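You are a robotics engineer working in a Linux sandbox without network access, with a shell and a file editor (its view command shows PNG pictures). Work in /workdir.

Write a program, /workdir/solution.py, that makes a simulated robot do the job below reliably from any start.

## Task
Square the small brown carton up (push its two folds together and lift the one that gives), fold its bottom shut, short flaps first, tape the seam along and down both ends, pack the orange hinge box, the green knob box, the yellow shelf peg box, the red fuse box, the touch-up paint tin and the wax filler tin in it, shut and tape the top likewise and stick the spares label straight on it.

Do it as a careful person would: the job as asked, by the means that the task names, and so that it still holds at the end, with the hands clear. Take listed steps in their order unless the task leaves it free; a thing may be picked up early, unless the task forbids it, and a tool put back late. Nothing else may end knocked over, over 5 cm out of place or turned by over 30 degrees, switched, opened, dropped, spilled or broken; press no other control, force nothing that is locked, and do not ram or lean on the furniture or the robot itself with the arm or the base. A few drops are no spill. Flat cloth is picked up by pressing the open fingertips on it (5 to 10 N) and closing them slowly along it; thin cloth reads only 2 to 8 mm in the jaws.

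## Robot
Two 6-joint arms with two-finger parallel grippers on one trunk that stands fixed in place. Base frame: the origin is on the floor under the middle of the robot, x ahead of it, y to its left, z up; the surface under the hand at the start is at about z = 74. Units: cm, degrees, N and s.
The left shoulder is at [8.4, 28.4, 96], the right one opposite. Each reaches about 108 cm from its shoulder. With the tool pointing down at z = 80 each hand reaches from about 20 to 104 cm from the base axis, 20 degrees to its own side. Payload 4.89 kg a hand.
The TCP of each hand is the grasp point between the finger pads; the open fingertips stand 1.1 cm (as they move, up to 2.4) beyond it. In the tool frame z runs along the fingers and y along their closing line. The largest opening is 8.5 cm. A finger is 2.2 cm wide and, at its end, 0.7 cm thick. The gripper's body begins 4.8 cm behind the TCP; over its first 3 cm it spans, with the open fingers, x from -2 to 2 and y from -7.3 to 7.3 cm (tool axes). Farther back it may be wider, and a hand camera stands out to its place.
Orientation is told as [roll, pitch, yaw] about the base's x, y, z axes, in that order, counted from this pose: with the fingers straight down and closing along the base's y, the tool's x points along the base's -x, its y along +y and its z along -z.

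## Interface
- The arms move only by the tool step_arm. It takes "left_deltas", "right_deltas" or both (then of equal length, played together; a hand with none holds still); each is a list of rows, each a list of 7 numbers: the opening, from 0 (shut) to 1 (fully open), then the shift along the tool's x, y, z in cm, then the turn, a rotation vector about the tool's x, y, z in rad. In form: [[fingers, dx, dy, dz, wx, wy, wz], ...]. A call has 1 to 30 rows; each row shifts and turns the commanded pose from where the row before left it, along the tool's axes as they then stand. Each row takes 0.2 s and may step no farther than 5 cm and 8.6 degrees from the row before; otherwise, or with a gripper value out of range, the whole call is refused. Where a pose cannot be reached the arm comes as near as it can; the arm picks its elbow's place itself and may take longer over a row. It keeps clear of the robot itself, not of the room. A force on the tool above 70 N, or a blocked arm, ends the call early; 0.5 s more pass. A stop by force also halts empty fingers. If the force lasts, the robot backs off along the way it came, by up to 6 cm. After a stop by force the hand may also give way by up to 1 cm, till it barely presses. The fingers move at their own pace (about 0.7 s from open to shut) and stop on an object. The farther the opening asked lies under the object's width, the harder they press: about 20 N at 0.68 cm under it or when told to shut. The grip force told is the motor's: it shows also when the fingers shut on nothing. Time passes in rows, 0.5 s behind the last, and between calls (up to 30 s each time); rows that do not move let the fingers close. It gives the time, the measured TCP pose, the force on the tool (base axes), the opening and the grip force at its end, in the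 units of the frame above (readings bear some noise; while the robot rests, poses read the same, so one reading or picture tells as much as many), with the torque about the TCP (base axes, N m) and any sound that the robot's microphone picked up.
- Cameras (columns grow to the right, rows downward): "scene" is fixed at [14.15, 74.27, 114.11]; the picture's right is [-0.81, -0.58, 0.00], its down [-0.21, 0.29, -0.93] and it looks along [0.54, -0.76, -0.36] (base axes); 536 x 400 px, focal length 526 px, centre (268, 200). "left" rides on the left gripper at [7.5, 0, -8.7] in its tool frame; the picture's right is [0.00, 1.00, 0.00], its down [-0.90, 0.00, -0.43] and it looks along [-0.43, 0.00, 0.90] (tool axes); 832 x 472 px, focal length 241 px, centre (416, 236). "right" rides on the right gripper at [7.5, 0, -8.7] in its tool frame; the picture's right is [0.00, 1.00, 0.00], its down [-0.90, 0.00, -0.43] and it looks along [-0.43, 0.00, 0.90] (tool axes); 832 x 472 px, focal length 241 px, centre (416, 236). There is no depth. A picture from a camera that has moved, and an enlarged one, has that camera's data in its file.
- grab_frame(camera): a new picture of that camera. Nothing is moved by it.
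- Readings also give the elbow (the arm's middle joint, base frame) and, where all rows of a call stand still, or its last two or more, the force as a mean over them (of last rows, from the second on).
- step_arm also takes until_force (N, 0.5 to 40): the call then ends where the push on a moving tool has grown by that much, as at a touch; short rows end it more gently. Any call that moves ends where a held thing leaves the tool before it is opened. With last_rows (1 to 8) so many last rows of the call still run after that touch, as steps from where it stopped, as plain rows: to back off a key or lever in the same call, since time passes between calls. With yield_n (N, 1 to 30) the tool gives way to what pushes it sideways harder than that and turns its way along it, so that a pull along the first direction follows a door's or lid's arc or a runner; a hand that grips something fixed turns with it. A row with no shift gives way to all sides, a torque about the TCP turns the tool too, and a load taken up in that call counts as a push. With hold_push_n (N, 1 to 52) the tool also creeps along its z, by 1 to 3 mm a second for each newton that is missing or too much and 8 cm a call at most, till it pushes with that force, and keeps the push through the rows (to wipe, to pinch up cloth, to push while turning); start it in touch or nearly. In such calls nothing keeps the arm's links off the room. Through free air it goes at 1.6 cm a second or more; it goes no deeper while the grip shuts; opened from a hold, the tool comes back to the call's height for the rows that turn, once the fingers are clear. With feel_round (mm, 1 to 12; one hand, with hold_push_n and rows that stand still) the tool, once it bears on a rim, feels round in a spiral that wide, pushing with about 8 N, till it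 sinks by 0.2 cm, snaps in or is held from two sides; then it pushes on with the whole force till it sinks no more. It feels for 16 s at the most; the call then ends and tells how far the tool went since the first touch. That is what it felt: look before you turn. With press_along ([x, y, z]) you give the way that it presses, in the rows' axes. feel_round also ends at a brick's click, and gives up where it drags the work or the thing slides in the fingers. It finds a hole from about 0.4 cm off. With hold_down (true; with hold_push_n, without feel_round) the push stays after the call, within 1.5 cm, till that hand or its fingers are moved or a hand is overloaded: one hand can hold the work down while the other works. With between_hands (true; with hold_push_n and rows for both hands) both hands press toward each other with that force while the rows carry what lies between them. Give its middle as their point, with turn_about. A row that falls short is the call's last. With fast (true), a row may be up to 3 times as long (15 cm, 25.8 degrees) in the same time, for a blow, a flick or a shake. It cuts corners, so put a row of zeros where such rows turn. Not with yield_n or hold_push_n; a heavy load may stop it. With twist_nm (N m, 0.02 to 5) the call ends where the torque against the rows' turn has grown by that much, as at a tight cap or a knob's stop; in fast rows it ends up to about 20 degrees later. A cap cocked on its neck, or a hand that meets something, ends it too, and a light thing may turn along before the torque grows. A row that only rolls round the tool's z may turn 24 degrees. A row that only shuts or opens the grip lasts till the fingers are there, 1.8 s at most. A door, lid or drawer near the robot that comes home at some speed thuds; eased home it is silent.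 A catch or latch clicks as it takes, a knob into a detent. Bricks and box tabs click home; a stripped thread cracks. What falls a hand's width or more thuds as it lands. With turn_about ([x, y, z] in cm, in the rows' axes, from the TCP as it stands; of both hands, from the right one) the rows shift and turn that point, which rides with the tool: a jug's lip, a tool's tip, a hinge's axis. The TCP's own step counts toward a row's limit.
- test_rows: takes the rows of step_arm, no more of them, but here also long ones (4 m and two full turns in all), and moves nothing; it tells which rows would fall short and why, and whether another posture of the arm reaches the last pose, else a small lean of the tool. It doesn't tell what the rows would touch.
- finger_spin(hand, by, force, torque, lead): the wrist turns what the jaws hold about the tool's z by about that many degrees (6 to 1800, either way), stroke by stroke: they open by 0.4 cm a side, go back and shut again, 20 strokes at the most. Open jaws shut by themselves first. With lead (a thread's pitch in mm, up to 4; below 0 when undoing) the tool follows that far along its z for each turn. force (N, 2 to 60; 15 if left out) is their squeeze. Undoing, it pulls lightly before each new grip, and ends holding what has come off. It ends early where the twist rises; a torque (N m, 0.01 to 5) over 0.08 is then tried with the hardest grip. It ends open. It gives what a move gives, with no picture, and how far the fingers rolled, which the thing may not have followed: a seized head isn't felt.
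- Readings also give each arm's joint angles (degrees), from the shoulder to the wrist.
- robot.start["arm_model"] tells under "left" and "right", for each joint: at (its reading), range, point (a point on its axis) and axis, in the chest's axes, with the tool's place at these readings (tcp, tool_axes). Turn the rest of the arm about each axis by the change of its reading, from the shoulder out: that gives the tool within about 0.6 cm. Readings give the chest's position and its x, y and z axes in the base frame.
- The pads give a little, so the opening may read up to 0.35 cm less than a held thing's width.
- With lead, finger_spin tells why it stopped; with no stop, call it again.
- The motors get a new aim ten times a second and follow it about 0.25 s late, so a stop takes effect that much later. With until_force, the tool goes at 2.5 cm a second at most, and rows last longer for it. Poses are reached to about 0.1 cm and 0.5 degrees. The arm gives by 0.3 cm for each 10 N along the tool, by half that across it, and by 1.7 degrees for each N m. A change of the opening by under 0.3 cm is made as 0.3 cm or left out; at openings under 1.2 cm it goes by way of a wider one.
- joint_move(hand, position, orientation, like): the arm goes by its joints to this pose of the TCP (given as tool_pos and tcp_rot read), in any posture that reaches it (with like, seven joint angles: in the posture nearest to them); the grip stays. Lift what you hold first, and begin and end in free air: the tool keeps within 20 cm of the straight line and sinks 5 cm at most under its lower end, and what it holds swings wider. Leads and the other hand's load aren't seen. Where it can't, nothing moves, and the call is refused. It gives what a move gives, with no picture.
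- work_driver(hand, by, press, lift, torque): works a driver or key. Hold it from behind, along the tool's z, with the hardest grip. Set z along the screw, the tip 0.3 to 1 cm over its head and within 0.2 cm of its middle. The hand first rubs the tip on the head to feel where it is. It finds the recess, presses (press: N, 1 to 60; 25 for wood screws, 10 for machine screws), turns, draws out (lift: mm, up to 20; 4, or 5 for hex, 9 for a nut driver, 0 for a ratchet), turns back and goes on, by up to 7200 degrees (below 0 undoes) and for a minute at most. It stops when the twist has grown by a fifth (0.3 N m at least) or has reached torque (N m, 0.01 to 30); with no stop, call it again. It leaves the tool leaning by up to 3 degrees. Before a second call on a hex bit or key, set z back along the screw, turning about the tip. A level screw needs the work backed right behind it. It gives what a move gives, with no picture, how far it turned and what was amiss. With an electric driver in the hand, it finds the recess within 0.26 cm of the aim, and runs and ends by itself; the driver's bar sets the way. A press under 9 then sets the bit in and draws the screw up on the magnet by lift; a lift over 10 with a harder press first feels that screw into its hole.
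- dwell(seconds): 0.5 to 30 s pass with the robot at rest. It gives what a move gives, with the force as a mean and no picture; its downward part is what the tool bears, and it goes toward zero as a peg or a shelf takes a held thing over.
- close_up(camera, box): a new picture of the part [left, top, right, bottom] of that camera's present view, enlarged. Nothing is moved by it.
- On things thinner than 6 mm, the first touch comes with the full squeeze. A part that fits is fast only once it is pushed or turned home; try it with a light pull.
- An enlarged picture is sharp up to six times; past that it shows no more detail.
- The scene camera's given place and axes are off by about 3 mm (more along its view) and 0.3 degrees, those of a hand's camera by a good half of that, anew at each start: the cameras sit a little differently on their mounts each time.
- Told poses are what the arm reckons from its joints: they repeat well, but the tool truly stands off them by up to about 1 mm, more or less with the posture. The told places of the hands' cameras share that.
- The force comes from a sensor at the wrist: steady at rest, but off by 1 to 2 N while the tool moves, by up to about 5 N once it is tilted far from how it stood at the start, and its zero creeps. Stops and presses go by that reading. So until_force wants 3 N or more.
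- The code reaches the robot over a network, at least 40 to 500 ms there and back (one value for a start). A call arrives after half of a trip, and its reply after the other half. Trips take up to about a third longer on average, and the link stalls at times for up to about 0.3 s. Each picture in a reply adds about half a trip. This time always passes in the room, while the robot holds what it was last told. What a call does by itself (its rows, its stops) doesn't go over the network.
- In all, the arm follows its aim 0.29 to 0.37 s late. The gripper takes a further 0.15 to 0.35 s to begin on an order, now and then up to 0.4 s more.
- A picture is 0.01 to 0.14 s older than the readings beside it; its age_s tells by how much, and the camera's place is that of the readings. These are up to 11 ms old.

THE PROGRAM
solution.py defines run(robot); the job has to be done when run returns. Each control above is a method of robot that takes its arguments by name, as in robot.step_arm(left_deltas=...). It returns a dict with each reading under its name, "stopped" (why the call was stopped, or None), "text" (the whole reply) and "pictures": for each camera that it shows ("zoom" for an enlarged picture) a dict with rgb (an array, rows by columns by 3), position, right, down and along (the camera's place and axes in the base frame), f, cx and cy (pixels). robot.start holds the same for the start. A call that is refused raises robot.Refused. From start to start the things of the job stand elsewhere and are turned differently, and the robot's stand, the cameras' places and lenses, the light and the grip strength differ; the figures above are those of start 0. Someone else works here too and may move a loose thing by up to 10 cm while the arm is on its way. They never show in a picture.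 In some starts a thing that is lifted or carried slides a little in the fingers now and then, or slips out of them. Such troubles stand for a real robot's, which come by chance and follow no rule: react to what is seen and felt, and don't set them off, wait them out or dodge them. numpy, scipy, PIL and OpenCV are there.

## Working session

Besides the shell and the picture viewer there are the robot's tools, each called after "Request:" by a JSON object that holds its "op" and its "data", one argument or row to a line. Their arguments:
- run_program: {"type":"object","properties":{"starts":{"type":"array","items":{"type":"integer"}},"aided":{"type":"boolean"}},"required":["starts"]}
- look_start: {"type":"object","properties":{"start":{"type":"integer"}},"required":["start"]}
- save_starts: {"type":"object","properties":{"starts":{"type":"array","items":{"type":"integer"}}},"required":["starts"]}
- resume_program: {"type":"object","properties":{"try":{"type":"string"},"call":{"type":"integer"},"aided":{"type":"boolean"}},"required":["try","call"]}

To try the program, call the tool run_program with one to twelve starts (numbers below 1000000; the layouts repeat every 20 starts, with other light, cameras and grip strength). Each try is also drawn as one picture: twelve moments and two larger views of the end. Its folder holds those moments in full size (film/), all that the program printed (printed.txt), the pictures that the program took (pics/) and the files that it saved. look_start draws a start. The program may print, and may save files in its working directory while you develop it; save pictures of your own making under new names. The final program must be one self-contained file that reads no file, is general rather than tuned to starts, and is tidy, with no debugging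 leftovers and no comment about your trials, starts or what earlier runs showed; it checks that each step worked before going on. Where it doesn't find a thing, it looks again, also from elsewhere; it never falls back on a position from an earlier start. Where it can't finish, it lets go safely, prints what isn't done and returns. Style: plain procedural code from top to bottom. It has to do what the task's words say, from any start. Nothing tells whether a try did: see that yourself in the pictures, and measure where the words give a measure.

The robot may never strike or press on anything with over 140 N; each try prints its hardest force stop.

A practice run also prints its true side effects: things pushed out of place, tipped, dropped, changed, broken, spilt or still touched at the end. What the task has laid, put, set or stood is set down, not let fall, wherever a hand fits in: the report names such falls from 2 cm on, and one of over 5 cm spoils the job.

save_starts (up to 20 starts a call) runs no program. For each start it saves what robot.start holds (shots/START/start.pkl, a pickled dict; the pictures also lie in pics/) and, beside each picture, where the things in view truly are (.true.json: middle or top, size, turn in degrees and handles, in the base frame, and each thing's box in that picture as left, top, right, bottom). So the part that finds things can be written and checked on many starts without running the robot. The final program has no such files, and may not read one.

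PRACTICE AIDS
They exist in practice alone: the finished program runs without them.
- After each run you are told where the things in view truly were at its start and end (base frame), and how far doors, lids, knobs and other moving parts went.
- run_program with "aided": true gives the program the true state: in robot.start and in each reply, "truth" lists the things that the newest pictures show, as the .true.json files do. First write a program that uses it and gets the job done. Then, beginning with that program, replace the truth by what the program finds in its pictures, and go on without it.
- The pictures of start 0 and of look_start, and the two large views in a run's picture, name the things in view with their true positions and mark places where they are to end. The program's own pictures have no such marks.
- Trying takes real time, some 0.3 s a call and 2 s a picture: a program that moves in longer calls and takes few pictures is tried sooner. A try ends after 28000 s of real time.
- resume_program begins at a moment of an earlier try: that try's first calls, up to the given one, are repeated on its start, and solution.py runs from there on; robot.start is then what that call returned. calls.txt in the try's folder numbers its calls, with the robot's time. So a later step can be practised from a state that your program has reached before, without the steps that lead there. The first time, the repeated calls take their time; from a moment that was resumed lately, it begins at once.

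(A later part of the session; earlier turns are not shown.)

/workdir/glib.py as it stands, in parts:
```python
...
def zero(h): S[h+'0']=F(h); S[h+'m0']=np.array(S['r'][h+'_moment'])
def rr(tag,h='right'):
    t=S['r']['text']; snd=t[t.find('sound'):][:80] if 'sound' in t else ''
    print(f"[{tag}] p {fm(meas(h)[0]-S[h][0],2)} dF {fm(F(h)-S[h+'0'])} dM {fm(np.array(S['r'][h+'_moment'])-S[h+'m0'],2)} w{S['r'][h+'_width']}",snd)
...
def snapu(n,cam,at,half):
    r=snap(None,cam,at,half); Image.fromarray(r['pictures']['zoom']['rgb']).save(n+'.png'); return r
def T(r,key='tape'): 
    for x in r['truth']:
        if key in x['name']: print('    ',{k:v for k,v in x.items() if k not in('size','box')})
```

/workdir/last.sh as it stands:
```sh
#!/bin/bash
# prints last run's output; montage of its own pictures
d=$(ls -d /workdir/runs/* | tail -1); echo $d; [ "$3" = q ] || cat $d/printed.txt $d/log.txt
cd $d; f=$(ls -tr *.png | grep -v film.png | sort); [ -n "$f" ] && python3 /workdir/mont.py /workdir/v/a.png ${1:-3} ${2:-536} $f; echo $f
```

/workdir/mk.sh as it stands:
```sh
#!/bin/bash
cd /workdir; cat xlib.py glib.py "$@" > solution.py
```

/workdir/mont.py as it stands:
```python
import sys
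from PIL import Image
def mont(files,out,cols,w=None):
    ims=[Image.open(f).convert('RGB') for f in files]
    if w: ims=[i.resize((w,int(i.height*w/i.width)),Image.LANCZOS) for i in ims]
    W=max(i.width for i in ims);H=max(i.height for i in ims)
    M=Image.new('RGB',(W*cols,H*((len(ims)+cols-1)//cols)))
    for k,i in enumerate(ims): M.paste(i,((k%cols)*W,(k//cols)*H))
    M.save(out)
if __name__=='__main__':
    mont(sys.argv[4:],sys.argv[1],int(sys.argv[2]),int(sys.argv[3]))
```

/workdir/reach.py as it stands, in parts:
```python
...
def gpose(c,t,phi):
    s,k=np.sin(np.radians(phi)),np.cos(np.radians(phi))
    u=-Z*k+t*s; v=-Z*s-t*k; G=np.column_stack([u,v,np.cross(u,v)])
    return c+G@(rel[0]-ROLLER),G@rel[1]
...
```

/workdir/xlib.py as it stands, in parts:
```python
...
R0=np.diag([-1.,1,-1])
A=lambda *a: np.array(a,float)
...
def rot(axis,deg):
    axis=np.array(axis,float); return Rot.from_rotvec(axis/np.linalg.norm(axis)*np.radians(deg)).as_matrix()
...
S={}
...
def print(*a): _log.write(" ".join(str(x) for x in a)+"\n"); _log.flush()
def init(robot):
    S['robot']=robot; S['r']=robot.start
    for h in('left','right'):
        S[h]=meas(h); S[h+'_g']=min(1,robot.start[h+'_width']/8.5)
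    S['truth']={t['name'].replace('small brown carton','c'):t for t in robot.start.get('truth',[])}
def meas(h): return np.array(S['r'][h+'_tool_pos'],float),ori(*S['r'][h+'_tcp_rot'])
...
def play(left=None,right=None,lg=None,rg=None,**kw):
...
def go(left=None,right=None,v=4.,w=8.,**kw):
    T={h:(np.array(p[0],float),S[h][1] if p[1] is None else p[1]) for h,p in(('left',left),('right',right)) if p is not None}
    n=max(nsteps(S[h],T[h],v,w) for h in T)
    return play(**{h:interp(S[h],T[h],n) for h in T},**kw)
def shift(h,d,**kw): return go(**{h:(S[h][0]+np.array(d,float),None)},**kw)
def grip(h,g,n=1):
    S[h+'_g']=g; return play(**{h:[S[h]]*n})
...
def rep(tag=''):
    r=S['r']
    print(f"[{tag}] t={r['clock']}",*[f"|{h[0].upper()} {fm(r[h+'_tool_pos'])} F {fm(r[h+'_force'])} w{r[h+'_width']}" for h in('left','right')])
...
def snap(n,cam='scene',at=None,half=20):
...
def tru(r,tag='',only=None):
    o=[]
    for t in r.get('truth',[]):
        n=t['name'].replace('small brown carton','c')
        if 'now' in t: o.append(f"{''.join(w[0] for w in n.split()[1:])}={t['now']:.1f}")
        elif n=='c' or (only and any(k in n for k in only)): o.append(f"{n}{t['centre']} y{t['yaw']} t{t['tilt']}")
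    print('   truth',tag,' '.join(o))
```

View /workdir/v/a.png

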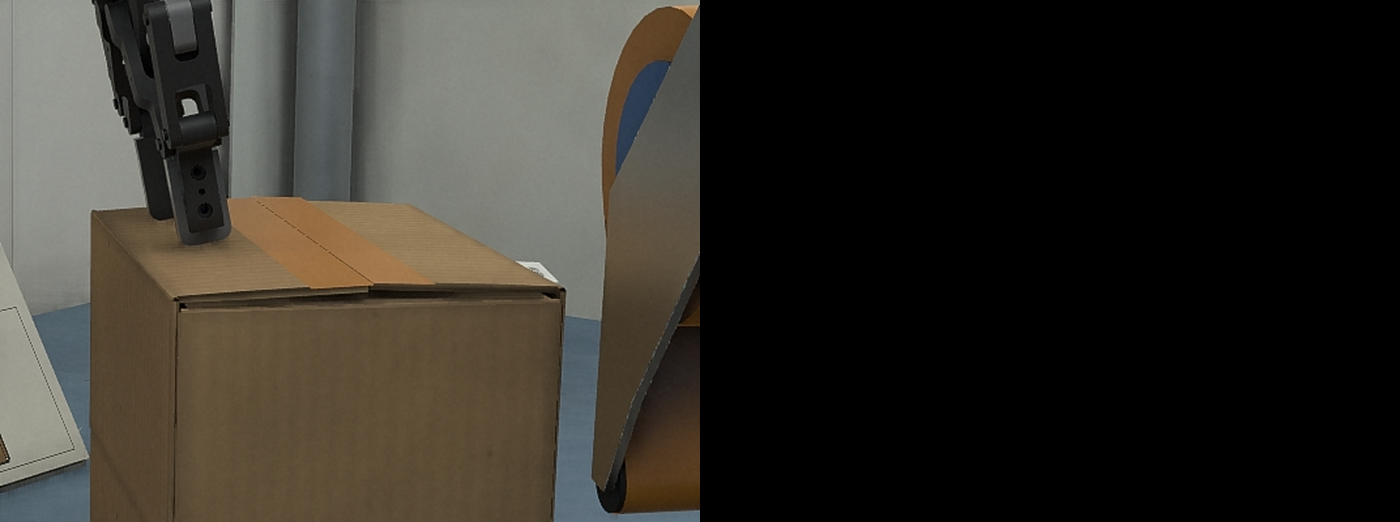

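```bash
cd /workdir && cat > e12.py <<'EOF'
def run(robot):
    init(robot); S['left_g']=.7; S['right_g']=0
    S['rel']=(A(3.37,-.03,.28),rot(Y,-1)@R0)
    M=A(70.0,-4.9,91.85); t=rot(Z,49)@Y; w=np.cross(Z,t)
    go(right=gpose(M+t*10+w*18-Z*6,t,-20))
    go(right=gpose(M-t*26+w*18-Z*10,t,-10)); rep('')
    snapu('a0','right',M-t*11-Z*3,8)
    snap('a1','right')
EOF
./mk.sh sq.py e12.py
```

```text
(no output)
```

Request:
{"op": "resume_program", "data": {
  "try": "runs/031_start3",
  "call": 149,
  "aided": true
}}

```text
start 3: the program ran to its end; ended at 285 s after 4 calls; force stops 0; side effects: spares carton back bottom is still touched; spares gun is still touched; picture: runs/032_start3/film.png
truly, at the start (base frame, cm): small brown carton middle [71.9, 0.1, 74.2], turned -90.0 degrees; orange hinge box middle [73.1, 18.4, 75.8], turned 17.0 degrees; small brown carton inside top [67.5, 0.1, 81.6], turned -90.0 degrees; green knob box middle [68.4, 28.8, 75.8], turned -98.0 degrees; yellow shelf peg box middle [85.2, 32.7, 75.3], turned -114.0 degrees; red fuse box middle [63.9, 18.2, 75.4], turned -167.0 degrees; touch-up paint tin middle [84.5, 16.4, 76.0], turned -20.0 degrees; wax filler tin middle [97.4, 32.5, 75.2], turned 23.0 degrees; spares label middle [89.5, -52.2, 81.5], turned -51.0 degrees; blue tape gun middle [76.5, -35.8, 76.9], turned -1.0 degrees; small brown carton right bottom flap middle [63.7, -17.7, 74.4], turned to -0.0 degrees (shut 90.0, open 0.0); small brown carton back wall middle [72.0, -14.4, 75.1], turned to 178.0 degrees (shut 90.0, open 0.0); small brown carton back bottom flap middle [63.3, -14.5, 75.1], turned to 0.0 degrees (shut 90.0, open 0.0); small brown carton back top flap middle [80.8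, -14.4, 75.1], turned to 0.0 degrees (shut 90.0, open 0.0); label dispenser middle [90.6, -51.3, 77.7], turned -51.0 degrees; small brown carton front bottom flap middle [63.2, 0.0, 74.2], turned to 0.0 degrees (shut 90.0, open 0.0)
truly, at the end (base frame, cm): small brown carton middle [64.8, -10.6, 86.4], turned -42.0 degrees; orange hinge box middle [73.1, 18.4, 75.8], turned 17.0 degrees; small brown carton inside top [69.8, -5.1, 90.9], turned -42.0 degrees; green knob box middle [68.4, 28.8, 75.8], turned -98.0 degrees; yellow shelf peg box middle [85.2, 32.7, 75.3], turned -114.0 degrees; red fuse box middle [63.9, 18.2, 75.4], turned -167.0 degrees; touch-up paint tin middle [84.5, 16.4, 76.0], turned -20.0 degrees; wax filler tin middle [97.4, 32.5, 75.2], turned 23.0 degrees; spares label middle [89.5, -52.2, 81.5], turned -51.0 degrees; small brown carton back bottom flap middle [72.2, -2.1, 91.6], turned to 87.7 degrees (shut 90.0, open 0.0); small brown carton right bottom flap middle [74.9, -9.7, 90.9], turned to 92.1 degrees (shut 90.0, open 0.0); small brown carton back wall middle [74.6, 0.6, 86.4], turned to 89.1 degrees (shut 90.0, open 0.0); blue tape gun middle [79.2, -37.2, 96.4], turned -41.0 degrees; small brown carton front bottom flap middle [67.3, -7.8, 91.6], turned to 87.5 degrees (shut 90.0, open 0.0); small brown carton left bottom flap middle [64.6, -0.2, 91.0], turned to 90.5 degrees (shut 90.0, open 0.0); small brown carton right wall middle [77.7, -12.1, 86.4], turned to 90.9 degrees (shut 90.0, open 0.0)
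truly, parts that move: small brown carton right bottom flap turns from 90 (shut) to 0 (open) degrees: -0 at the start, -0 to 92.1 on the way, 92.1 at the end; small brown carton back wall turns from 90 (shut) to 0 (open) degrees: 178 at the start, 89.1 to 178 on the way, 89.1 at the end; small brown carton back bottom flap turns from 90 (shut) to 0 (open) degrees: 0 at the start, 0 to 87.7 on the way, 87.7 at the end; small brown carton back top flap turns from 90 (shut) to 0 (open) degrees: 0 at the start, 0 to 0 on the way, 0 at the end; small brown carton front bottom flap turns from 90 (shut) to 0 (open) degrees: 0 at the start, 0 to 87.6 on the way, 87.5 at the end; small brown carton left bottom flap turns from 90 (shut) to 0 (open) degrees: 90.5 at the start, 90.5 to 90.5 on the way, 90.5 at the end; small brown carton right wall turns from 90 (shut) to 0 (open) degrees: 90.9 at the start, 90.9 to 90.9 on the way, 90.9 at the end
```

```bash
cd /workdir && ./last.sh 2 800
```

```text
/workdir/runs/032_start3
[] t=283.7 |L 75.2,-3.5,93.8 F 0.0,1.7,9.9 w5.97 |R 77.1,-35.5,102.2 F -0.4,1.3,-2.6 w2.2
a0.png a1.png
```

View /workdir/v/a.png

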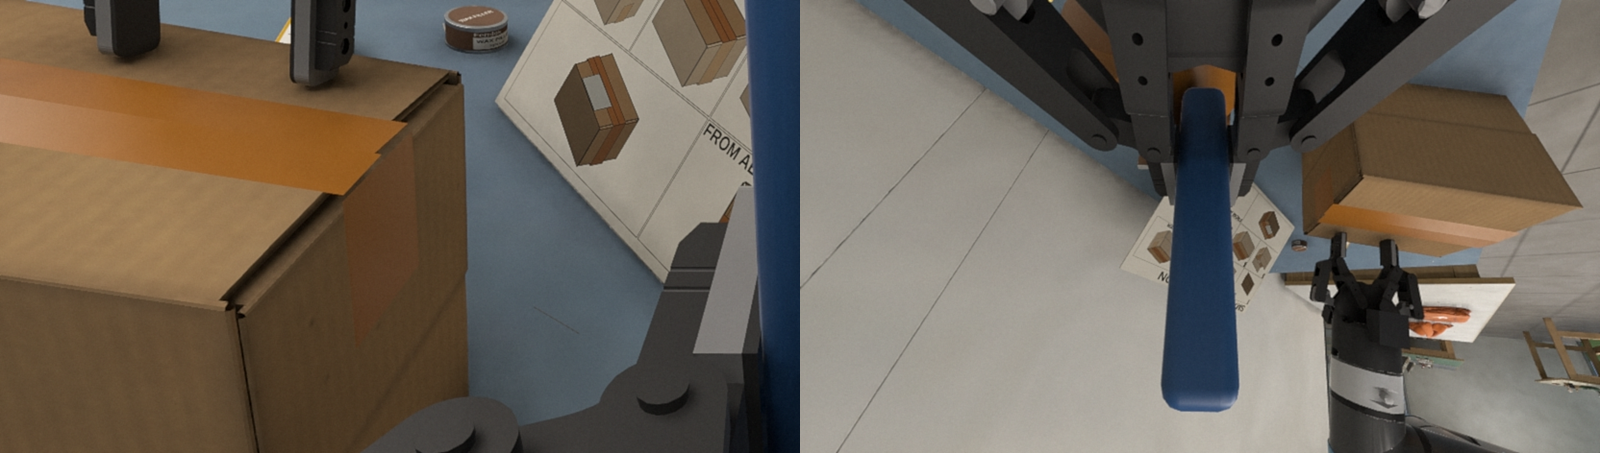

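```bash
cd /workdir && cat > e12.py <<'EOF'
def run(robot):
    init(robot); S['left_g']=.7; S['right_g']=0
    S['rel']=(A(3.37,-.03,.28),rot(Y,-1)@R0)
    M=A(70.0,-4.9,91.85); t=rot(Z,49)@Y; w=np.cross(Z,t)
    ph=-80
    go(right=gpose(M+t*14-Z*1.5,t,ph)); zero('right'); rep(''); print(S['r']['right_joint angles'])
    for s in(12,11.6,11.2):
        go(right=gpose(M+t*s-Z*1.5,t,ph),v=.3); rr(f'in{s}')
    for z in(-3,-4.5,-6):
        go(right=gpose(M+t*11.2+Z*z,t,ph),v=.4); rr(f'down{z}')
    snap('a0',at=M+t*8,half=10)
    go(right=gpose(M+t*14-Z*6,t,ph),v=.4); rr('away')
    go(right=gpose(M+t*15+w*10-Z*6,t,ph))
    tru(snap('a1',at=M+t*8,half=10))
EOF
./mk.sh sq.py e12.py
```

```text
(no output)
```

Request:
{"op": "resume_program", "data": {
  "try": "runs/031_start3",
  "call": 148,
  "aided": true
}}

```text
start 3: the program ran to its end; ended at 294 s after 12 calls; force stops 0; side effects: spares carton back bottom is still touched; spares gun is still touched; picture: runs/033_start3/film.png
truly, at the start (base frame, cm): small brown carton middle [71.9, 0.1, 74.2], turned -90.0 degrees; orange hinge box middle [73.1, 18.4, 75.8], turned 17.0 degrees; small brown carton inside top [67.5, 0.1, 81.6], turned -90.0 degrees; green knob box middle [68.4, 28.8, 75.8], turned -98.0 degrees; yellow shelf peg box middle [85.2, 32.7, 75.3], turned -114.0 degrees; red fuse box middle [63.9, 18.2, 75.4], turned -167.0 degrees; touch-up paint tin middle [84.5, 16.4, 76.0], turned -20.0 degrees; wax filler tin middle [97.4, 32.5, 75.2], turned 23.0 degrees; spares label middle [89.5, -52.2, 81.5], turned -51.0 degrees; blue tape gun middle [76.5, -35.8, 76.9], turned -1.0 degrees; small brown carton right bottom flap middle [63.7, -17.7, 74.4], turned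 to -0.0 degrees (shut 90.0, open 0.0); small brown carton back wall middle [72.0, -14.4, 75.1], turned to 178.0 degrees (shut 90.0, open 0.0); small brown carton back bottom flap middle [63.3, -14.5, 75.1], turned to 0.0 degrees (shut 90.0, open 0.0); small brown carton back top flap middle [80.8, -14.4, 75.1], turned to 0.0 degrees (shut 90.0, open 0.0); label dispenser middle [90.6, -51.3, 77.7], turned -51.0 degrees; small brown carton front bottom flap middle [63.2, 0.0, 74.2], turned to 0.0 degrees (shut 90.0, open 0.0)
truly, at the end (base frame, cm): small brown carton middle [65.1, -10.8, 86.4], turned -42.0 degrees; orange hinge box middle [73.1, 18.4, 75.8], turned 17.0 degrees; small brown carton inside top [70.0, -5.3, 90.9], turned -42.0 degrees; green knob box middle [68.4, 28.8, 75.8], turned -98.0 degrees; yellow shelf peg box middle [85.2, 32.7, 75.3], turned -114.0 degrees; red fuse box middle [63.9, 18.2, 75.4], turned -167.0 degrees; touch-up paint tin middle [84.5, 16.4, 76.0], turned -20.0 degrees; wax filler tin middle [97.4, 32.5, 75.2], turned 23.0 degrees; spares label middle [89.5, -52.2, 81.5], turned -51.0 degrees; small brown carton back bottom flap middle [72.3, -2.3, 91.6], turned to 87.7 degrees (shut 90.0, open 0.0); small brown carton right bottom flap middle [75.1, -9.9, 90.9], turned to 92.1 degrees (shut 90.0, open 0.0); small brown carton back wall middle [74.8, 0.5, 86.4], turned to 89.0 degrees (shut 90.0, open 0.0); blue tape gun middle [42.1, 5.9, 92.8], turned -41.0 degrees; small brown carton front bottom flap middle [67.6, -8.1, 91.6], turned to 87.5 degrees (shut 90.0, open 0.0); small brown carton left bottom flap middle [64.8, -0.5, 91.0], turned to 90.5 degrees (shut 90.0, open 0.0); small brown carton right wall middle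 [78.0, -12.3, 86.4], turned to 91.0 degrees (shut 90.0, open 0.0)
truly, parts that move: small brown carton right bottom flap turns from 90 (shut) to 0 (open) degrees: -0 at the start, -0 to 92.1 on the way, 92.1 at the end; small brown carton back wall turns from 90 (shut) to 0 (open) degrees: 178 at the start, 89 to 178 on the way, 89 at the end; small brown carton back bottom flap turns from 90 (shut) to 0 (open) degrees: 0 at the start, 0 to 87.7 on the way, 87.7 at the end; small brown carton back top flap turns from 90 (shut) to 0 (open) degrees: 0 at the start, 0 to 0 on the way, 0 at the end; small brown carton front bottom flap turns from 90 (shut) to 0 (open) degrees: 0 at the start, 0 to 87.6 on the way, 87.5 at the end; small brown carton left bottom flap turns from 90 (shut) to 0 (open) degrees: 90.5 at the start, 90.5 to 90.5 on the way, 90.5 at the end; small brown carton right wall turns from 90 (shut) to 0 (open) degrees: 90.9 at the start, 90.9 to 91 on the way, 91 at the end; small brown carton left wall turns from 90 (shut) to 0 (open) degrees: 91 at the start, 91 to 91 on the way, 91 at the end
```

```bash
cd /workdir && ./last.sh 2 600
```

```text
/workdir/runs/033_start3
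[] t=279.8 |L 75.2,-3.5,93.8 F 0.0,1.1,9.6 w5.97 |R 44.5,16.9,96.9 F -0.2,0.5,-2.4 w2.28
[44.8, 48.6, 0.0, 112.5, 250.6, 87.0, 100.6]
[in12] p -0.06,0.03,-0.00 dF -0.8,0.2,-0.3 dM 0.03,-0.03,-0.11 w2.28 
[in11.6] p -0.12,0.07,0.01 dF -3.1,2.8,0.4 dM 0.12,0.16,-0.01 w2.28 
[in11.2] p -0.23,0.16,-0.04 dF -5.7,4.1,0.1 dM 0.30,0.31,-0.02 w2.28 
[down-3] p -0.24,0.09,-0.01 dF -4.7,3.7,0.7 dM 0.22,0.24,0.11 w2.28 
[down-4.5] p -0.18,0.12,0.04 dF -5.1,3.5,1.1 dM 0.18,0.27,0.09 w2.28 
[down-6] p -0.21,0.08,0.05 dF -4.7,3.7,0.6 dM 0.23,0.23,0.11 w2.28 
[away] p -0.04,-0.09,-0.05 dF -0.5,0.2,0.0 dM 0.00,-0.03,-0.08 w2.28 
   truth  c[65.1, -10.8, 86.4] y-42.0 t90 bbf=87.7 rbf=92.1 bw=89.0 fbf=87.5 lbf=90.5 rw=91.0
a0.png a1.png
```

View /workdir/v/a.png

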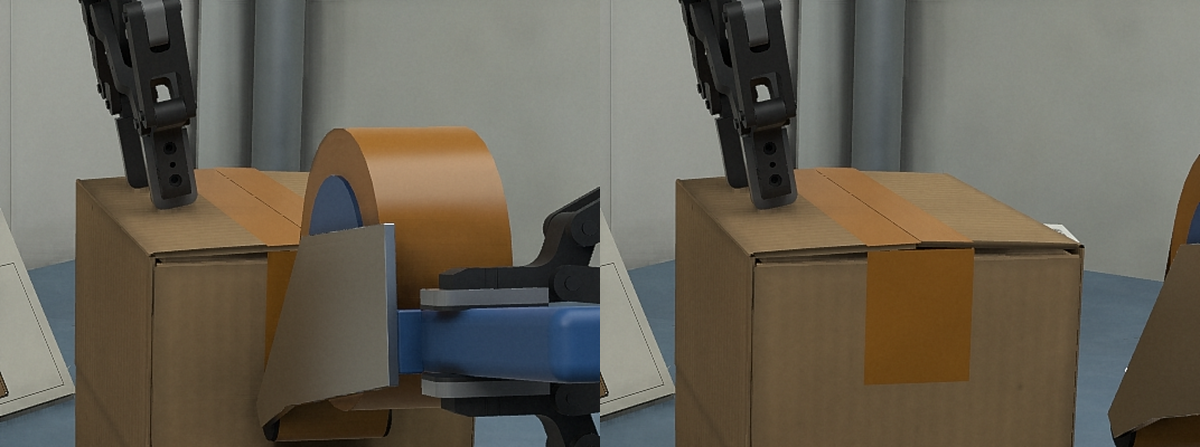

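```bash
cd /workdir
cat > e13.py <<'EOF'
def run(robot):
    init(robot)
    L=A(69.3,-49.5,81.5)
    go(right=(A(62,-49.5,96),R0),rg=1); r=snapu('a0','right',L,7); T(r,'label')
    R=rot(Y,-55)@R0
    go(right=(A(56,-49.5,84),R@rot(Z,0))); print(S['r']['right_joint angles']); r=snapu('a1','right',L,6)
    R=rot(Y,-55)@R0@rot(Z,-90)
    go(right=(A(55,-49.5,84),R)); print(S['r']['right_joint angles']); r=snapu('a2','right',L,6)
    R=rot(Y,-80)@R0@rot(Z,-90)
    go(right=(A(55,-49.5,80),R)); print(S['r']['right_joint angles']); r=snapu('a3','right',L,6); rep('')
EOF
./mk.sh e13.py
```

```text
(no output)
```

Request:
{"op": "run_program", "data": {
  "starts": [0],
  "aided": true
}}

```text
start 0: the program ran to its end; ended at 11 s after 8 calls; force stops 0; side effects: none; picture: runs/034_start0/film.png
truly, at the start (base frame, cm): small brown carton middle [63.5, 0.2, 74.2], turned -90.0 degrees; orange hinge box middle [85.9, 25.4, 75.8], turned 108.0 degrees; small brown carton inside top [59.0, 0.2, 81.6], turned -90.0 degrees; green knob box middle [52.3, 38.0, 75.8], turned -6.0 degrees; yellow shelf peg box middle [60.7, 36.8, 75.3], turned -38.0 degrees; red fuse box middle [51.3, 24.7, 75.4], turned 172.0 degrees; touch-up paint tin middle [73.4, 24.5, 76.0], turned -132.0 degrees; wax filler tin middle [61.2, 15.6, 75.2], turned 25.0 degrees; spares label middle [69.3, -49.5, 81.5], turned -90.0 degrees; small brown carton back bottom flap middle [54.7, -14.2, 75.1], turned to 0.0 degrees (shut 90.0, open 0.0); small brown carton right bottom flap middle [55.1, -17.5, 74.4], turned to -0.0 degrees (shut 90.0, open 0.0); small brown carton back wall middle [63.5, -14.2, 75.1], turned to 178.0 degrees (shut 90.0, open 0.0); blue tape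 gun middle [66.4, -35.1, 76.9], turned 2.0 degrees; small brown carton back top flap middle [72.3, -14.2, 75.1], turned to 0.0 degrees (shut 90.0, open 0.0); small brown carton front bottom flap middle [54.7, 0.2, 74.2], turned to 0.0 degrees (shut 90.0, open 0.0); small brown carton left bottom flap middle [55.1, 3.5, 74.8], turned to 0.0 degrees (shut 90.0, open 0.0)
truly, at the end (base frame, cm): small brown carton middle [63.5, 0.2, 74.2], turned -90.0 degrees; orange hinge box middle [85.9, 25.4, 75.8], turned 108.0 degrees; small brown carton inside top [59.0, 0.2, 81.6], turned -90.0 degrees; green knob box middle [52.3, 38.0, 75.8], turned -6.0 degrees; yellow shelf peg box middle [60.7, 36.8, 75.3], turned -38.0 degrees; red fuse box middle [51.3, 24.7, 75.4], turned 172.0 degrees; touch-up paint tin middle [73.4, 24.5, 76.0], turned -132.0 degrees; wax filler tin middle [61.2, 15.6, 75.2], turned 25.0 degrees; spares label middle [69.3, -49.5, 81.5], turned -90.0 degrees; label dispenser middle [70.7, -49.5, 77.7], turned -90.0 degrees; blue tape gun middle [66.4, -35.1, 76.9], turned 2.0 degrees; small brown carton right bottom flap middle [55.1, -17.5, 74.4], turned to -0.0 degrees (shut 90.0, open 0.0); small brown carton right wall middle [63.5, -17.5, 74.4], turned to 2.0 degrees (shut 90.0, open 0.0); small brown carton back bottom flap middle [54.7, -14.2, 75.1], turned to 0.0 degrees (shut 90.0, open 0.0); small brown carton back wall middle [63.5, -14.2, 75.1], turned to 178.0 degrees (shut 90.0, open 0.0); small brown carton back top flap middle [72.3, -14.2, 75.1], turned to 0.0 degrees (shut 90.0, open 0.0)
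truly, parts that move: small brown carton back bottom flap turns from 90 (shut) to 0 (open) degrees: 0 at the start, 0 to 0 on the way, 0 at the end; small brown carton right bottom flap turns from 90 (shut) to 0 (open) degrees: -0 at the start, -0 to -0 on the way, -0 at the end; small brown carton back wall turns from 90 (shut) to 0 (open) degrees: 178 at the start, 178 to 178 on the way, 178 at the end; small brown carton back top flap turns from 90 (shut) to 0 (open) degrees: 0 at the start, 0 to 0 on the way, 0 at the end; small brown carton front bottom flap turns from 90 (shut) to 0 (open) degrees: 0 at the start, 0 to 0 on the way, 0 at the end; small brown carton left bottom flap turns from 90 (shut) to 0 (open) degrees: 0 at the start, 0 to 0 on the way, 0 at the end; small brown carton right wall turns from 90 (shut) to 0 (open) degrees: 2 at the start, 2 to 2 on the way, 2 at the end
```

```bash
cd /workdir && ./last.sh 2 800
```

```text
/workdir/runs/034_start0
     {'name': 'spares label', 'centre': [69.3, -49.5, 81.5], 'yaw': -90.0, 'tilt': 0, 'foot_top_z': [81.4, 81.6]}
     {'name': 'label dispenser', 'centre': [70.7, -49.5, 77.7], 'yaw': -90.0, 'tilt': 0, 'foot_top_z': [74.0, 81.5]}
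[-39.4, 38.5, 0.0, 149.0, 235.5, 58.8, -25.1]
[-40.8, 38.6, 0.0, 150.7, 236.6, 57.7, -116.3]
[-43.3, 52.8, 0.0, 148.9, 257.1, 52.3, -112.9]
[] t=10.3 |L 51.0,36.2,106.6 F -0.6,0.3,-0.1 w8.52 |R 55.0,-49.5,82.7 F -1.4,1.7,-0.9 w8.52
a0.png a1.png a2.png a3.png
```

View /workdir/v/a.png

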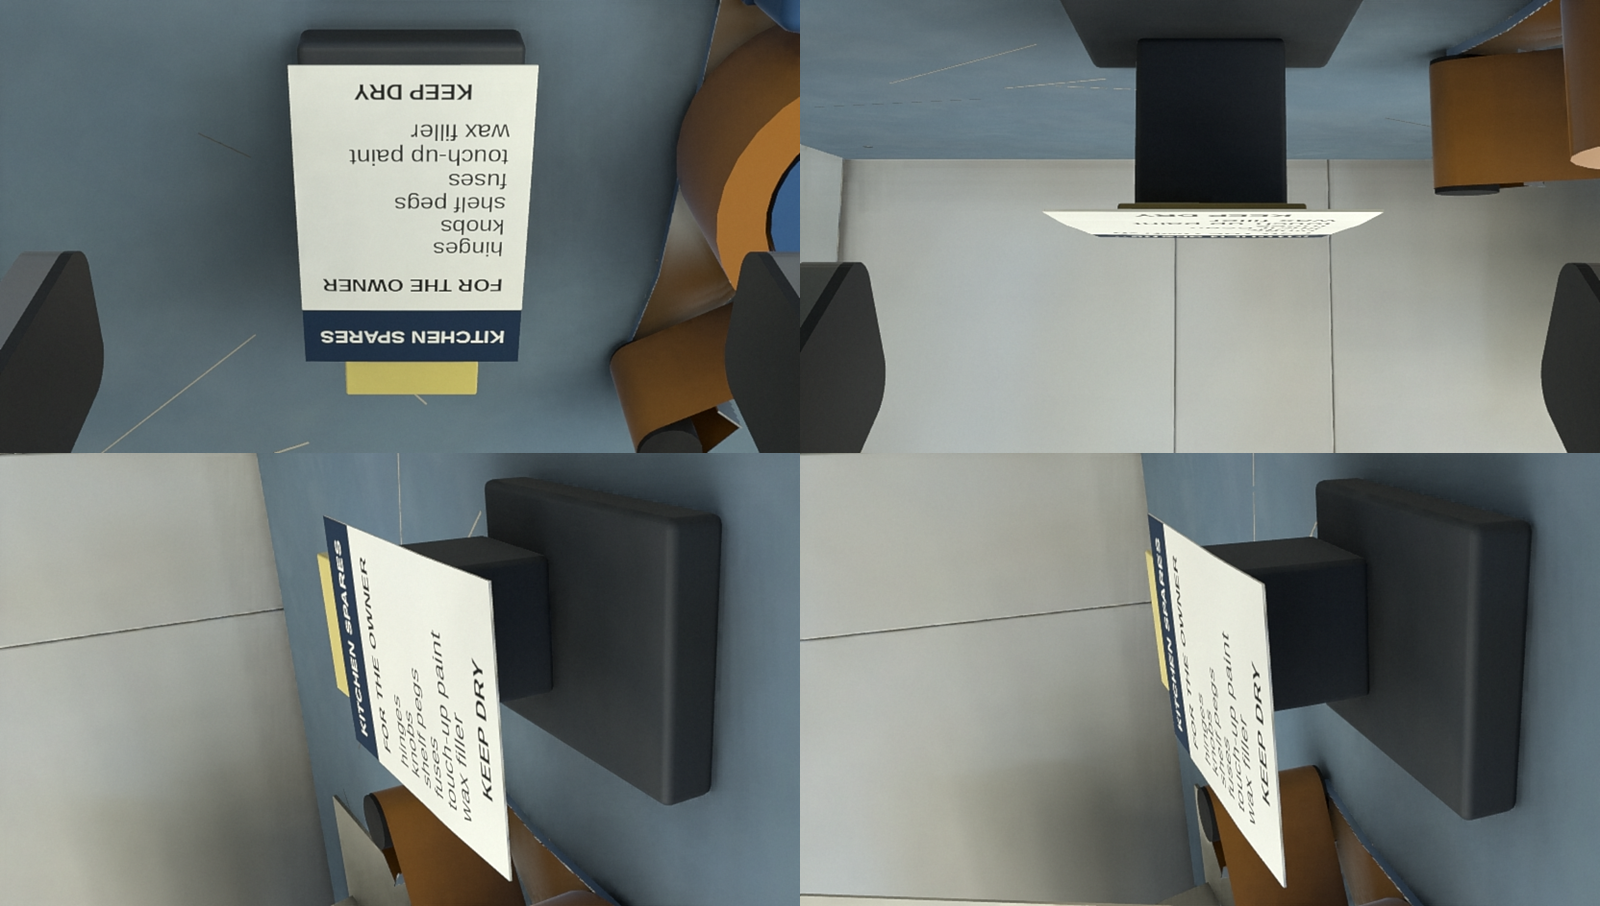

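```bash
cd /workdir && cat > e13.py <<'EOF'
def run(robot):
    init(robot)
    E=A(69.3-5.25,-49.5,81.5); p=30
    R=rot(Y,-(90-p))@R0@rot(Z,-90); z=R[:,2]
    tip=lambda q,R=R:(q-R[:,2]*2.35,R)
    go(right=(A(58,-49.5,96),R),rg=.3)
    go(right=tip(E+X*1.8-z*5)); zero('right')
    go(right=tip(E+X*1.8),v=1); rr('in'); T(snapu('a0','right',E+X*3,6),'spares label')
    for g in(.15,0):
        grip('right',g); rr(f'g{g}'); T(snapu(f'a1{g}','right',E+X*3,6),'spares label')
    for k,h in enumerate((1,1,2,4)):
        shift('right',[0,0,h],v=.5); rr(f'up'); T(snapu(f'a2{k}' if k>1 else 'x','right',meas('right')[0]+z*5,7),'spares label')
    snap('a3',at=E+Z*5,half=10)
EOF
./mk.sh e13.py
```

```text
(no output)
```

Request:
{"op": "run_program", "data": {
  "starts": [0],
  "aided": true
}}

```text
start 0: the program ran to its end; ended at 19 s after 18 calls; force stops 0; side effects: spares label is still touched; picture: runs/035_start0/film.png
truly, at the start (base frame, cm): small brown carton middle [63.5, 0.2, 74.2], turned -90.0 degrees; orange hinge box middle [85.9, 25.4, 75.8], turned 108.0 degrees; small brown carton inside top [59.0, 0.2, 81.6], turned -90.0 degrees; green knob box middle [52.3, 38.0, 75.8], turned -6.0 degrees; yellow shelf peg box middle [60.7, 36.8, 75.3], turned -38.0 degrees; red fuse box middle [51.3, 24.7, 75.4], turned 172.0 degrees; touch-up paint tin middle [73.4, 24.5, 76.0], turned -132.0 degrees; wax filler tin middle [61.2, 15.6, 75.2], turned 25.0 degrees; spares label middle [69.3, -49.5, 81.5], turned -90.0 degrees; small brown carton back bottom flap middle [54.7, -14.2, 75.1], turned to 0.0 degrees (shut 90.0, open 0.0); small brown carton right bottom flap middle [55.1, -17.5, 74.4], turned to -0.0 degrees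 (shut 90.0, open 0.0); small brown carton back wall middle [63.5, -14.2, 75.1], turned to 178.0 degrees (shut 90.0, open 0.0); blue tape gun middle [66.4, -35.1, 76.9], turned 2.0 degrees; small brown carton back top flap middle [72.3, -14.2, 75.1], turned to 0.0 degrees (shut 90.0, open 0.0); small brown carton front bottom flap middle [54.7, 0.2, 74.2], turned to 0.0 degrees (shut 90.0, open 0.0); small brown carton left bottom flap middle [55.1, 3.5, 74.8], turned to 0.0 degrees (shut 90.0, open 0.0)
truly, at the end (base frame, cm): small brown carton middle [63.5, 0.2, 74.2], turned -90.0 degrees; orange hinge box middle [85.9, 25.4, 75.8], turned 108.0 degrees; small brown carton inside top [59.0, 0.2, 81.6], turned -90.0 degrees; green knob box middle [52.3, 38.0, 75.8], turned -6.0 degrees; yellow shelf peg box middle [60.7, 36.8, 75.3], turned -38.0 degrees; red fuse box middle [51.3, 24.7, 75.4], turned 172.0 degrees; touch-up paint tin middle [73.4, 24.5, 76.0], turned -132.0 degrees; wax filler tin middle [61.2, 15.6, 75.2], turned 25.0 degrees; spares label middle [68.4, -49.5, 87.1], turned -90.0 degrees; label dispenser middle [70.8, -49.5, 77.7], turned -90.0 degrees; blue tape gun middle [66.4, -35.1, 76.9], turned 2.0 degrees; small brown carton right bottom flap middle [55.1, -17.5, 74.4], turned to -0.0 degrees (shut 90.0, open 0.0); small brown carton back wall middle [63.5, -14.2, 75.1], turned to 178.0 degrees (shut 90.0, open 0.0); small brown carton back top flap middle [72.3, -14.2, 75.1], turned to 0.0 degrees (shut 90.0, open 0.0); small brown carton back bottom flap middle [54.7, -14.2, 75.1], turned to 0.0 degrees (shut 90.0, open 0.0)
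truly, parts that move: small brown carton back bottom flap turns from 90 (shut) to 0 (open) degrees: 0 at the start, 0 to 0 on the way, 0 at the end; small brown carton right bottom flap turns from 90 (shut) to 0 (open) degrees: -0 at the start, -0 to -0 on the way, -0 at the end; small brown carton back wall turns from 90 (shut) to 0 (open) degrees: 178 at the start, 178 to 178 on the way, 178 at the end; small brown carton back top flap turns from 90 (shut) to 0 (open) degrees: 0 at the start, 0 to 0 on the way, 0 at the end; small brown carton front bottom flap turns from 90 (shut) to 0 (open) degrees: 0 at the start, 0 to 0 on the way, 0 at the end; small brown carton left bottom flap turns from 90 (shut) to 0 (open) degrees: 0 at the start, 0 to 0 on the way, 0 at the end
```

```bash
cd /workdir && ./last.sh 3 540
```

```text
/workdir/runs/035_start0
[in] p 0.01,-0.01,-0.03 dF 0.0,0.5,-0.4 dM -0.04,-0.02,-0.04 w2.52 
     {'name': 'spares label', 'centre': [69.3, -49.5, 81.5], 'yaw': -90.0, 'tilt': 0, 'foot_top_z': [81.4, 81.6]}
[g0.15] p -0.07,-0.01,0.01 dF -2.6,0.3,0.1 dM -0.01,0.04,-0.07 w1.28 
     {'name': 'spares label', 'centre': [69.3, -49.5, 81.7], 'yaw': -90.0, 'tilt': 0, 'foot_top_z': [81.5, 81.8]}
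[g0] p -0.01,0.03,0.47 dF -0.1,0.5,10.6 dM -0.01,-0.43,-0.20 w0.28 
     {'name': 'spares label', 'centre': [69.3, -49.5, 82.1], 'yaw': -90.0, 'tilt': 0, 'foot_top_z': [81.5, 82.8]}
[up] p -0.05,0.05,-0.05 dF 0.5,-0.1,-0.6 dM 0.02,-0.03,0.00 w0.04 
     {'name': 'spares label', 'centre': [69.2, -49.5, 82.4], 'yaw': -90.0, 'tilt': 1, 'foot_top_z': [81.5, 83.4]}
[up] p 0.01,0.01,0.01 dF 0.2,0.8,-0.4 dM -0.05,-0.03,-0.11 w0.04 
     {'name': 'spares label', 'centre': [69.2, -49.5, 83.0], 'yaw': -90.0, 'tilt': 15, 'foot_top_z': [81.5, 84.4]}
[up] p 0.02,0.00,-0.03 dF 0.0,0.1,-0.9 dM -0.01,-0.10,-0.05 w0.04 
     {'name': 'spares label', 'centre': [68.9, -49.5, 83.9], 'yaw': -90.0, 'tilt': 28, 'foot_top_z': [81.5, 86.4]}
[up] p 0.04,0.01,-0.06 dF 0.2,0.1,-0.4 dM -0.01,-0.04,-0.02 w0.04 
     {'name': 'spares label', 'centre': [68.4, -49.5, 87.2], 'yaw': -90.0, 'tilt': 40, 'foot_top_z': [83.9, 90.4]}
a0.png a10.15.png a10.png a22.png a23.png a3.png x.png
```

View /workdir/v/a.png

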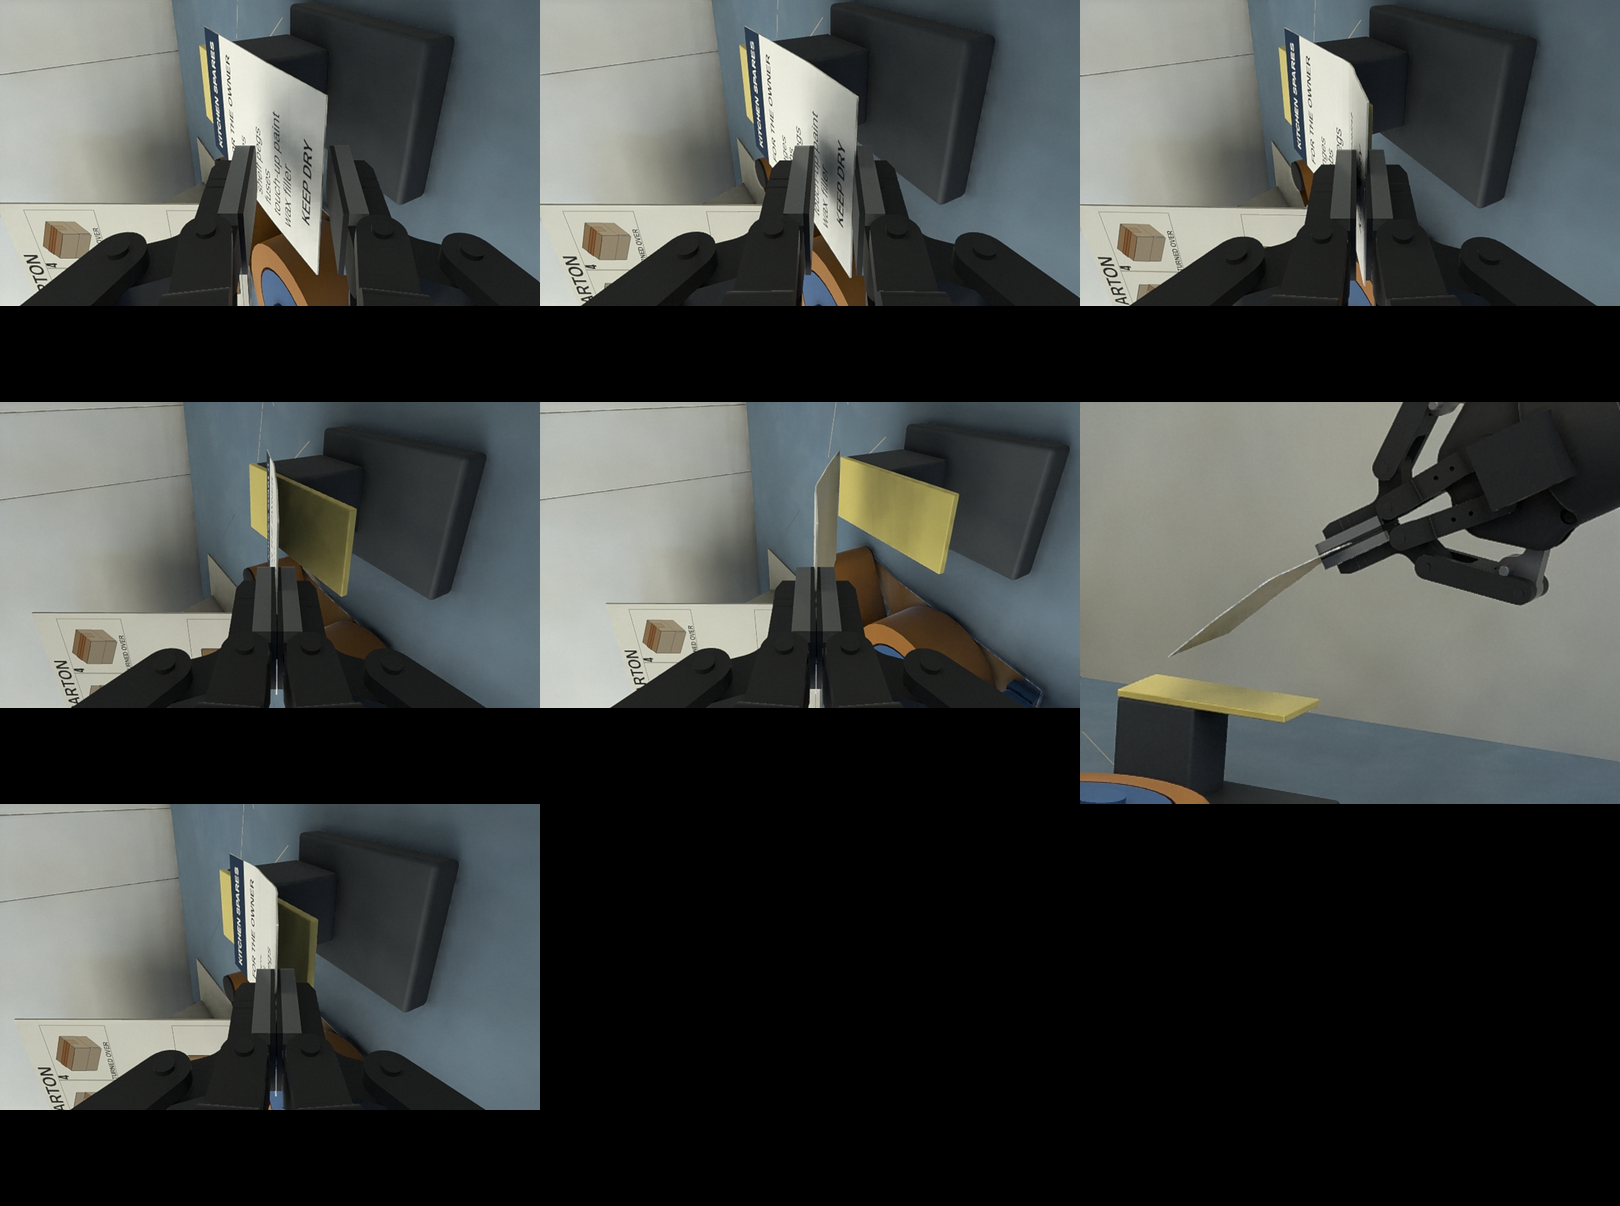

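```bash
cd /workdir
cat > e14.py <<'EOF'
def run(robot):
    init(robot); S['right_g']=0
    p=48; R=rot(Y,-(90-p))@R0@rot(Z,-90); z=R[:,2]
    tip=lambda q,R=R:(q-R[:,2]*2.35,R)
    Fe=A(72,-14,75.3)
    def P(a): return tip(Fe+8.6*A(-np.cos(np.radians(a)),0,np.sin(np.radians(a))))
    go(right=(P(55)[0]+Z*8,R),v=2,w=4); go(right=(P(55)[0]+Z*1,R),v=1); zero('right')
    def look(n): T(snap(n,at=Fe-X*5+Z*2,half=7),'spares label')
    look('a0')
    go(right=P(55),v=.5); play(right=[P(a) for a in range(52,29,-3)]); rr('30'); look('a1')
    play(right=[P(a) for a in range(28,7,-2)]); rr('8'); look('a2')
    grip('right',.2,2); rr('open'); look('a3')
    go(right=(S['right'][0]-X*1.5+Z*.3,R),v=.3); rr('back'); look('a4')
    go(right=(S['right'][0]-X*3+Z*2,R),v=.5); rr('back'); look('a5')
    T(snapu('a6','right',Fe-X*5,6),'spares label')
EOF
./mk.sh e14.py
```

```text
(no output)
```

Request:
{"op": "resume_program", "data": {
  "try": "runs/035_start0",
  "call": 16,
  "aided": true
}}

```text
start 0: the program ran to its end; ended at 39 s after 16 calls; force stops 0; side effects: spares label is still touched; picture: runs/036_start0/film.png
truly, at the start (base frame, cm): small brown carton middle [63.5, 0.2, 74.2], turned -90.0 degrees; orange hinge box middle [85.9, 25.4, 75.8], turned 108.0 degrees; small brown carton inside top [59.0, 0.2, 81.6], turned -90.0 degrees; green knob box middle [52.3, 38.0, 75.8], turned -6.0 degrees; yellow shelf peg box middle [60.7, 36.8, 75.3], turned -38.0 degrees; red fuse box middle [51.3, 24.7, 75.4], turned 172.0 degrees; touch-up paint tin middle [73.4, 24.5, 76.0], turned -132.0 degrees; wax filler tin middle [61.2, 15.6, 75.2], turned 25.0 degrees; spares label middle [69.3, -49.5, 81.5], turned -90.0 degrees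; small brown carton back bottom flap middle [54.7, -14.2, 75.1], turned to 0.0 degrees (shut 90.0, open 0.0); small brown carton right bottom flap middle [55.1, -17.5, 74.4], turned to -0.0 degrees (shut 90.0, open 0.0); small brown carton back wall middle [63.5, -14.2, 75.1], turned to 178.0 degrees (shut 90.0, open 0.0); blue tape gun middle [66.4, -35.1, 76.9], turned 2.0 degrees; small brown carton back top flap middle [72.3, -14.2, 75.1], turned to 0.0 degrees (shut 90.0, open 0.0); small brown carton front bottom flap middle [54.7, 0.2, 74.2], turned to 0.0 degrees (shut 90.0, open 0.0); small brown carton left bottom flap middle [55.1, 3.5, 74.8], turned to 0.0 degrees (shut 90.0, open 0.0)
truly, at the end (base frame, cm): small brown carton middle [61.3, -0.5, 74.8], turned -101.0 degrees; orange hinge box middle [85.9, 25.4, 75.8], turned 108.0 degrees; small brown carton inside top [57.0, 0.8, 82.2], turned -101.0 degrees; green knob box middle [52.3, 38.0, 75.8], turned -6.0 degrees; yellow shelf peg box middle [60.7, 36.8, 75.3], turned -38.0 degrees; red fuse box middle [51.3, 24.7, 75.4], turned 172.0 degrees; touch-up paint tin middle [73.4, 24.5, 76.0], turned -132.0 degrees; wax filler tin middle [61.2, 15.6, 75.2], turned 25.0 degrees; spares label middle [61.9, -15.0, 78.2], turned -102.0 degrees; small brown carton back wall middle [58.4, -14.6, 76.8], turned to 177.3 degrees (shut 90.0, open 0.0); small brown carton back bottom flap middle [49.8, -12.9, 76.8], turned to 0.0 degrees (shut 90.0, open 0.0); small brown carton right bottom flap middle [49.5, -16.2, 76.2], turned to -0.0 degrees (shut 90.0, open 0.0); small brown carton back top flap middle [67.0, -16.4, 76.8], turned to 0.0 degrees (shut 90.0, open 0.0); small brown carton front bottom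 flap middle [52.7, 1.2, 74.8], turned to 0.0 degrees (shut 90.0, open 0.0); small brown carton front top flap middle [69.8, -2.3, 74.8], turned to 0.0 degrees (shut 90.0, open 0.0); small brown carton left wall middle [61.9, 2.7, 75.3], turned to 2.7 degrees (shut 90.0, open 0.0)
truly, parts that move: small brown carton back bottom flap turns from 90 (shut) to 0 (open) degrees: 0 at the start, 0 to 0 on the way, 0 at the end; small brown carton right bottom flap turns from 90 (shut) to 0 (open) degrees: -0 at the start, -0 to -0 on the way, -0 at the end; small brown carton back wall turns from 90 (shut) to 0 (open) degrees: 178 at the start, 177.3 to 178 on the way, 177.3 at the end; small brown carton back top flap turns from 90 (shut) to 0 (open) degrees: 0 at the start, 0 to 0 on the way, 0 at the end; small brown carton front bottom flap turns from 90 (shut) to 0 (open) degrees: 0 at the start, 0 to 0 on the way, 0 at the end; small brown carton left bottom flap turns from 90 (shut) to 0 (open) degrees: 0 at the start, 0 to 0 on the way, 0 at the end; small brown carton front top flap turns from 90 (shut) to 0 (open) degrees: 0 at the start, 0 to 0 on the way, 0 at the end; small brown carton left wall turns from 90 (shut) to 0 (open) degrees: 2 at the start, 2 to 2.7 on the way, 2.7 at the end
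```

```bash
cd /workdir && ./last.sh 4 400
```

```text
/workdir/runs/036_start0
     {'name': 'spares label', 'centre': [68.8, -14.1, 80.4], 'yaw': -90.0, 'tilt': 56, 'foot_top_z': [76.1, 84.7]}
[30] p -0.12,-0.08,-0.05 dF 0.3,0.2,-0.2 dM -0.02,-0.01,-0.03 w0.04 
     {'name': 'spares label', 'centre': [67.6, -14.1, 78.2], 'yaw': -90.0, 'tilt': 33, 'foot_top_z': [75.2, 81.1]}
[8] p -0.06,-0.09,0.04 dF 0.1,-0.3,-0.3 dM 0.00,0.00,0.01 w0.04 
     {'name': 'spares label', 'centre': [66.9, -14.1, 76.6], 'yaw': -90.0, 'tilt': 0, 'foot_top_z': [75.2, 77.9]}
[open] p -0.10,0.01,0.05 dF 0.0,0.0,-0.1 dM 0.01,-0.01,-0.01 w1.68 
     {'name': 'spares label', 'centre': [66.5, -14.0, 76.3], 'yaw': -90.0, 'tilt': 0, 'foot_top_z': [75.2, 77.3]}
[back] p -0.06,0.00,-0.00 dF -0.1,-0.3,-0.3 dM 0.02,-0.04,0.01 w1.68 
     {'name': 'spares label', 'centre': [65.0, -14.4, 76.4], 'yaw': -94.0, 'tilt': 0, 'foot_top_z': [75.2, 77.6]}
[back] p -0.09,-0.02,0.05 dF 0.4,-0.1,-1.2 dM 0.03,0.02,-0.01 w1.72 
     {'name': 'spares label', 'centre': [61.9, -15.0, 78.2], 'yaw': -102.0, 'tilt': 3, 'foot_top_z': [76.7, 79.8]}
     {'name': 'spares label', 'centre': [61.9, -15.0, 78.2], 'yaw': -102.0, 'tilt': 3, 'foot_top_z': [76.7, 79.8]}
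a0.png a1.png a2.png a3.png a4.png a5.png a6.png
```

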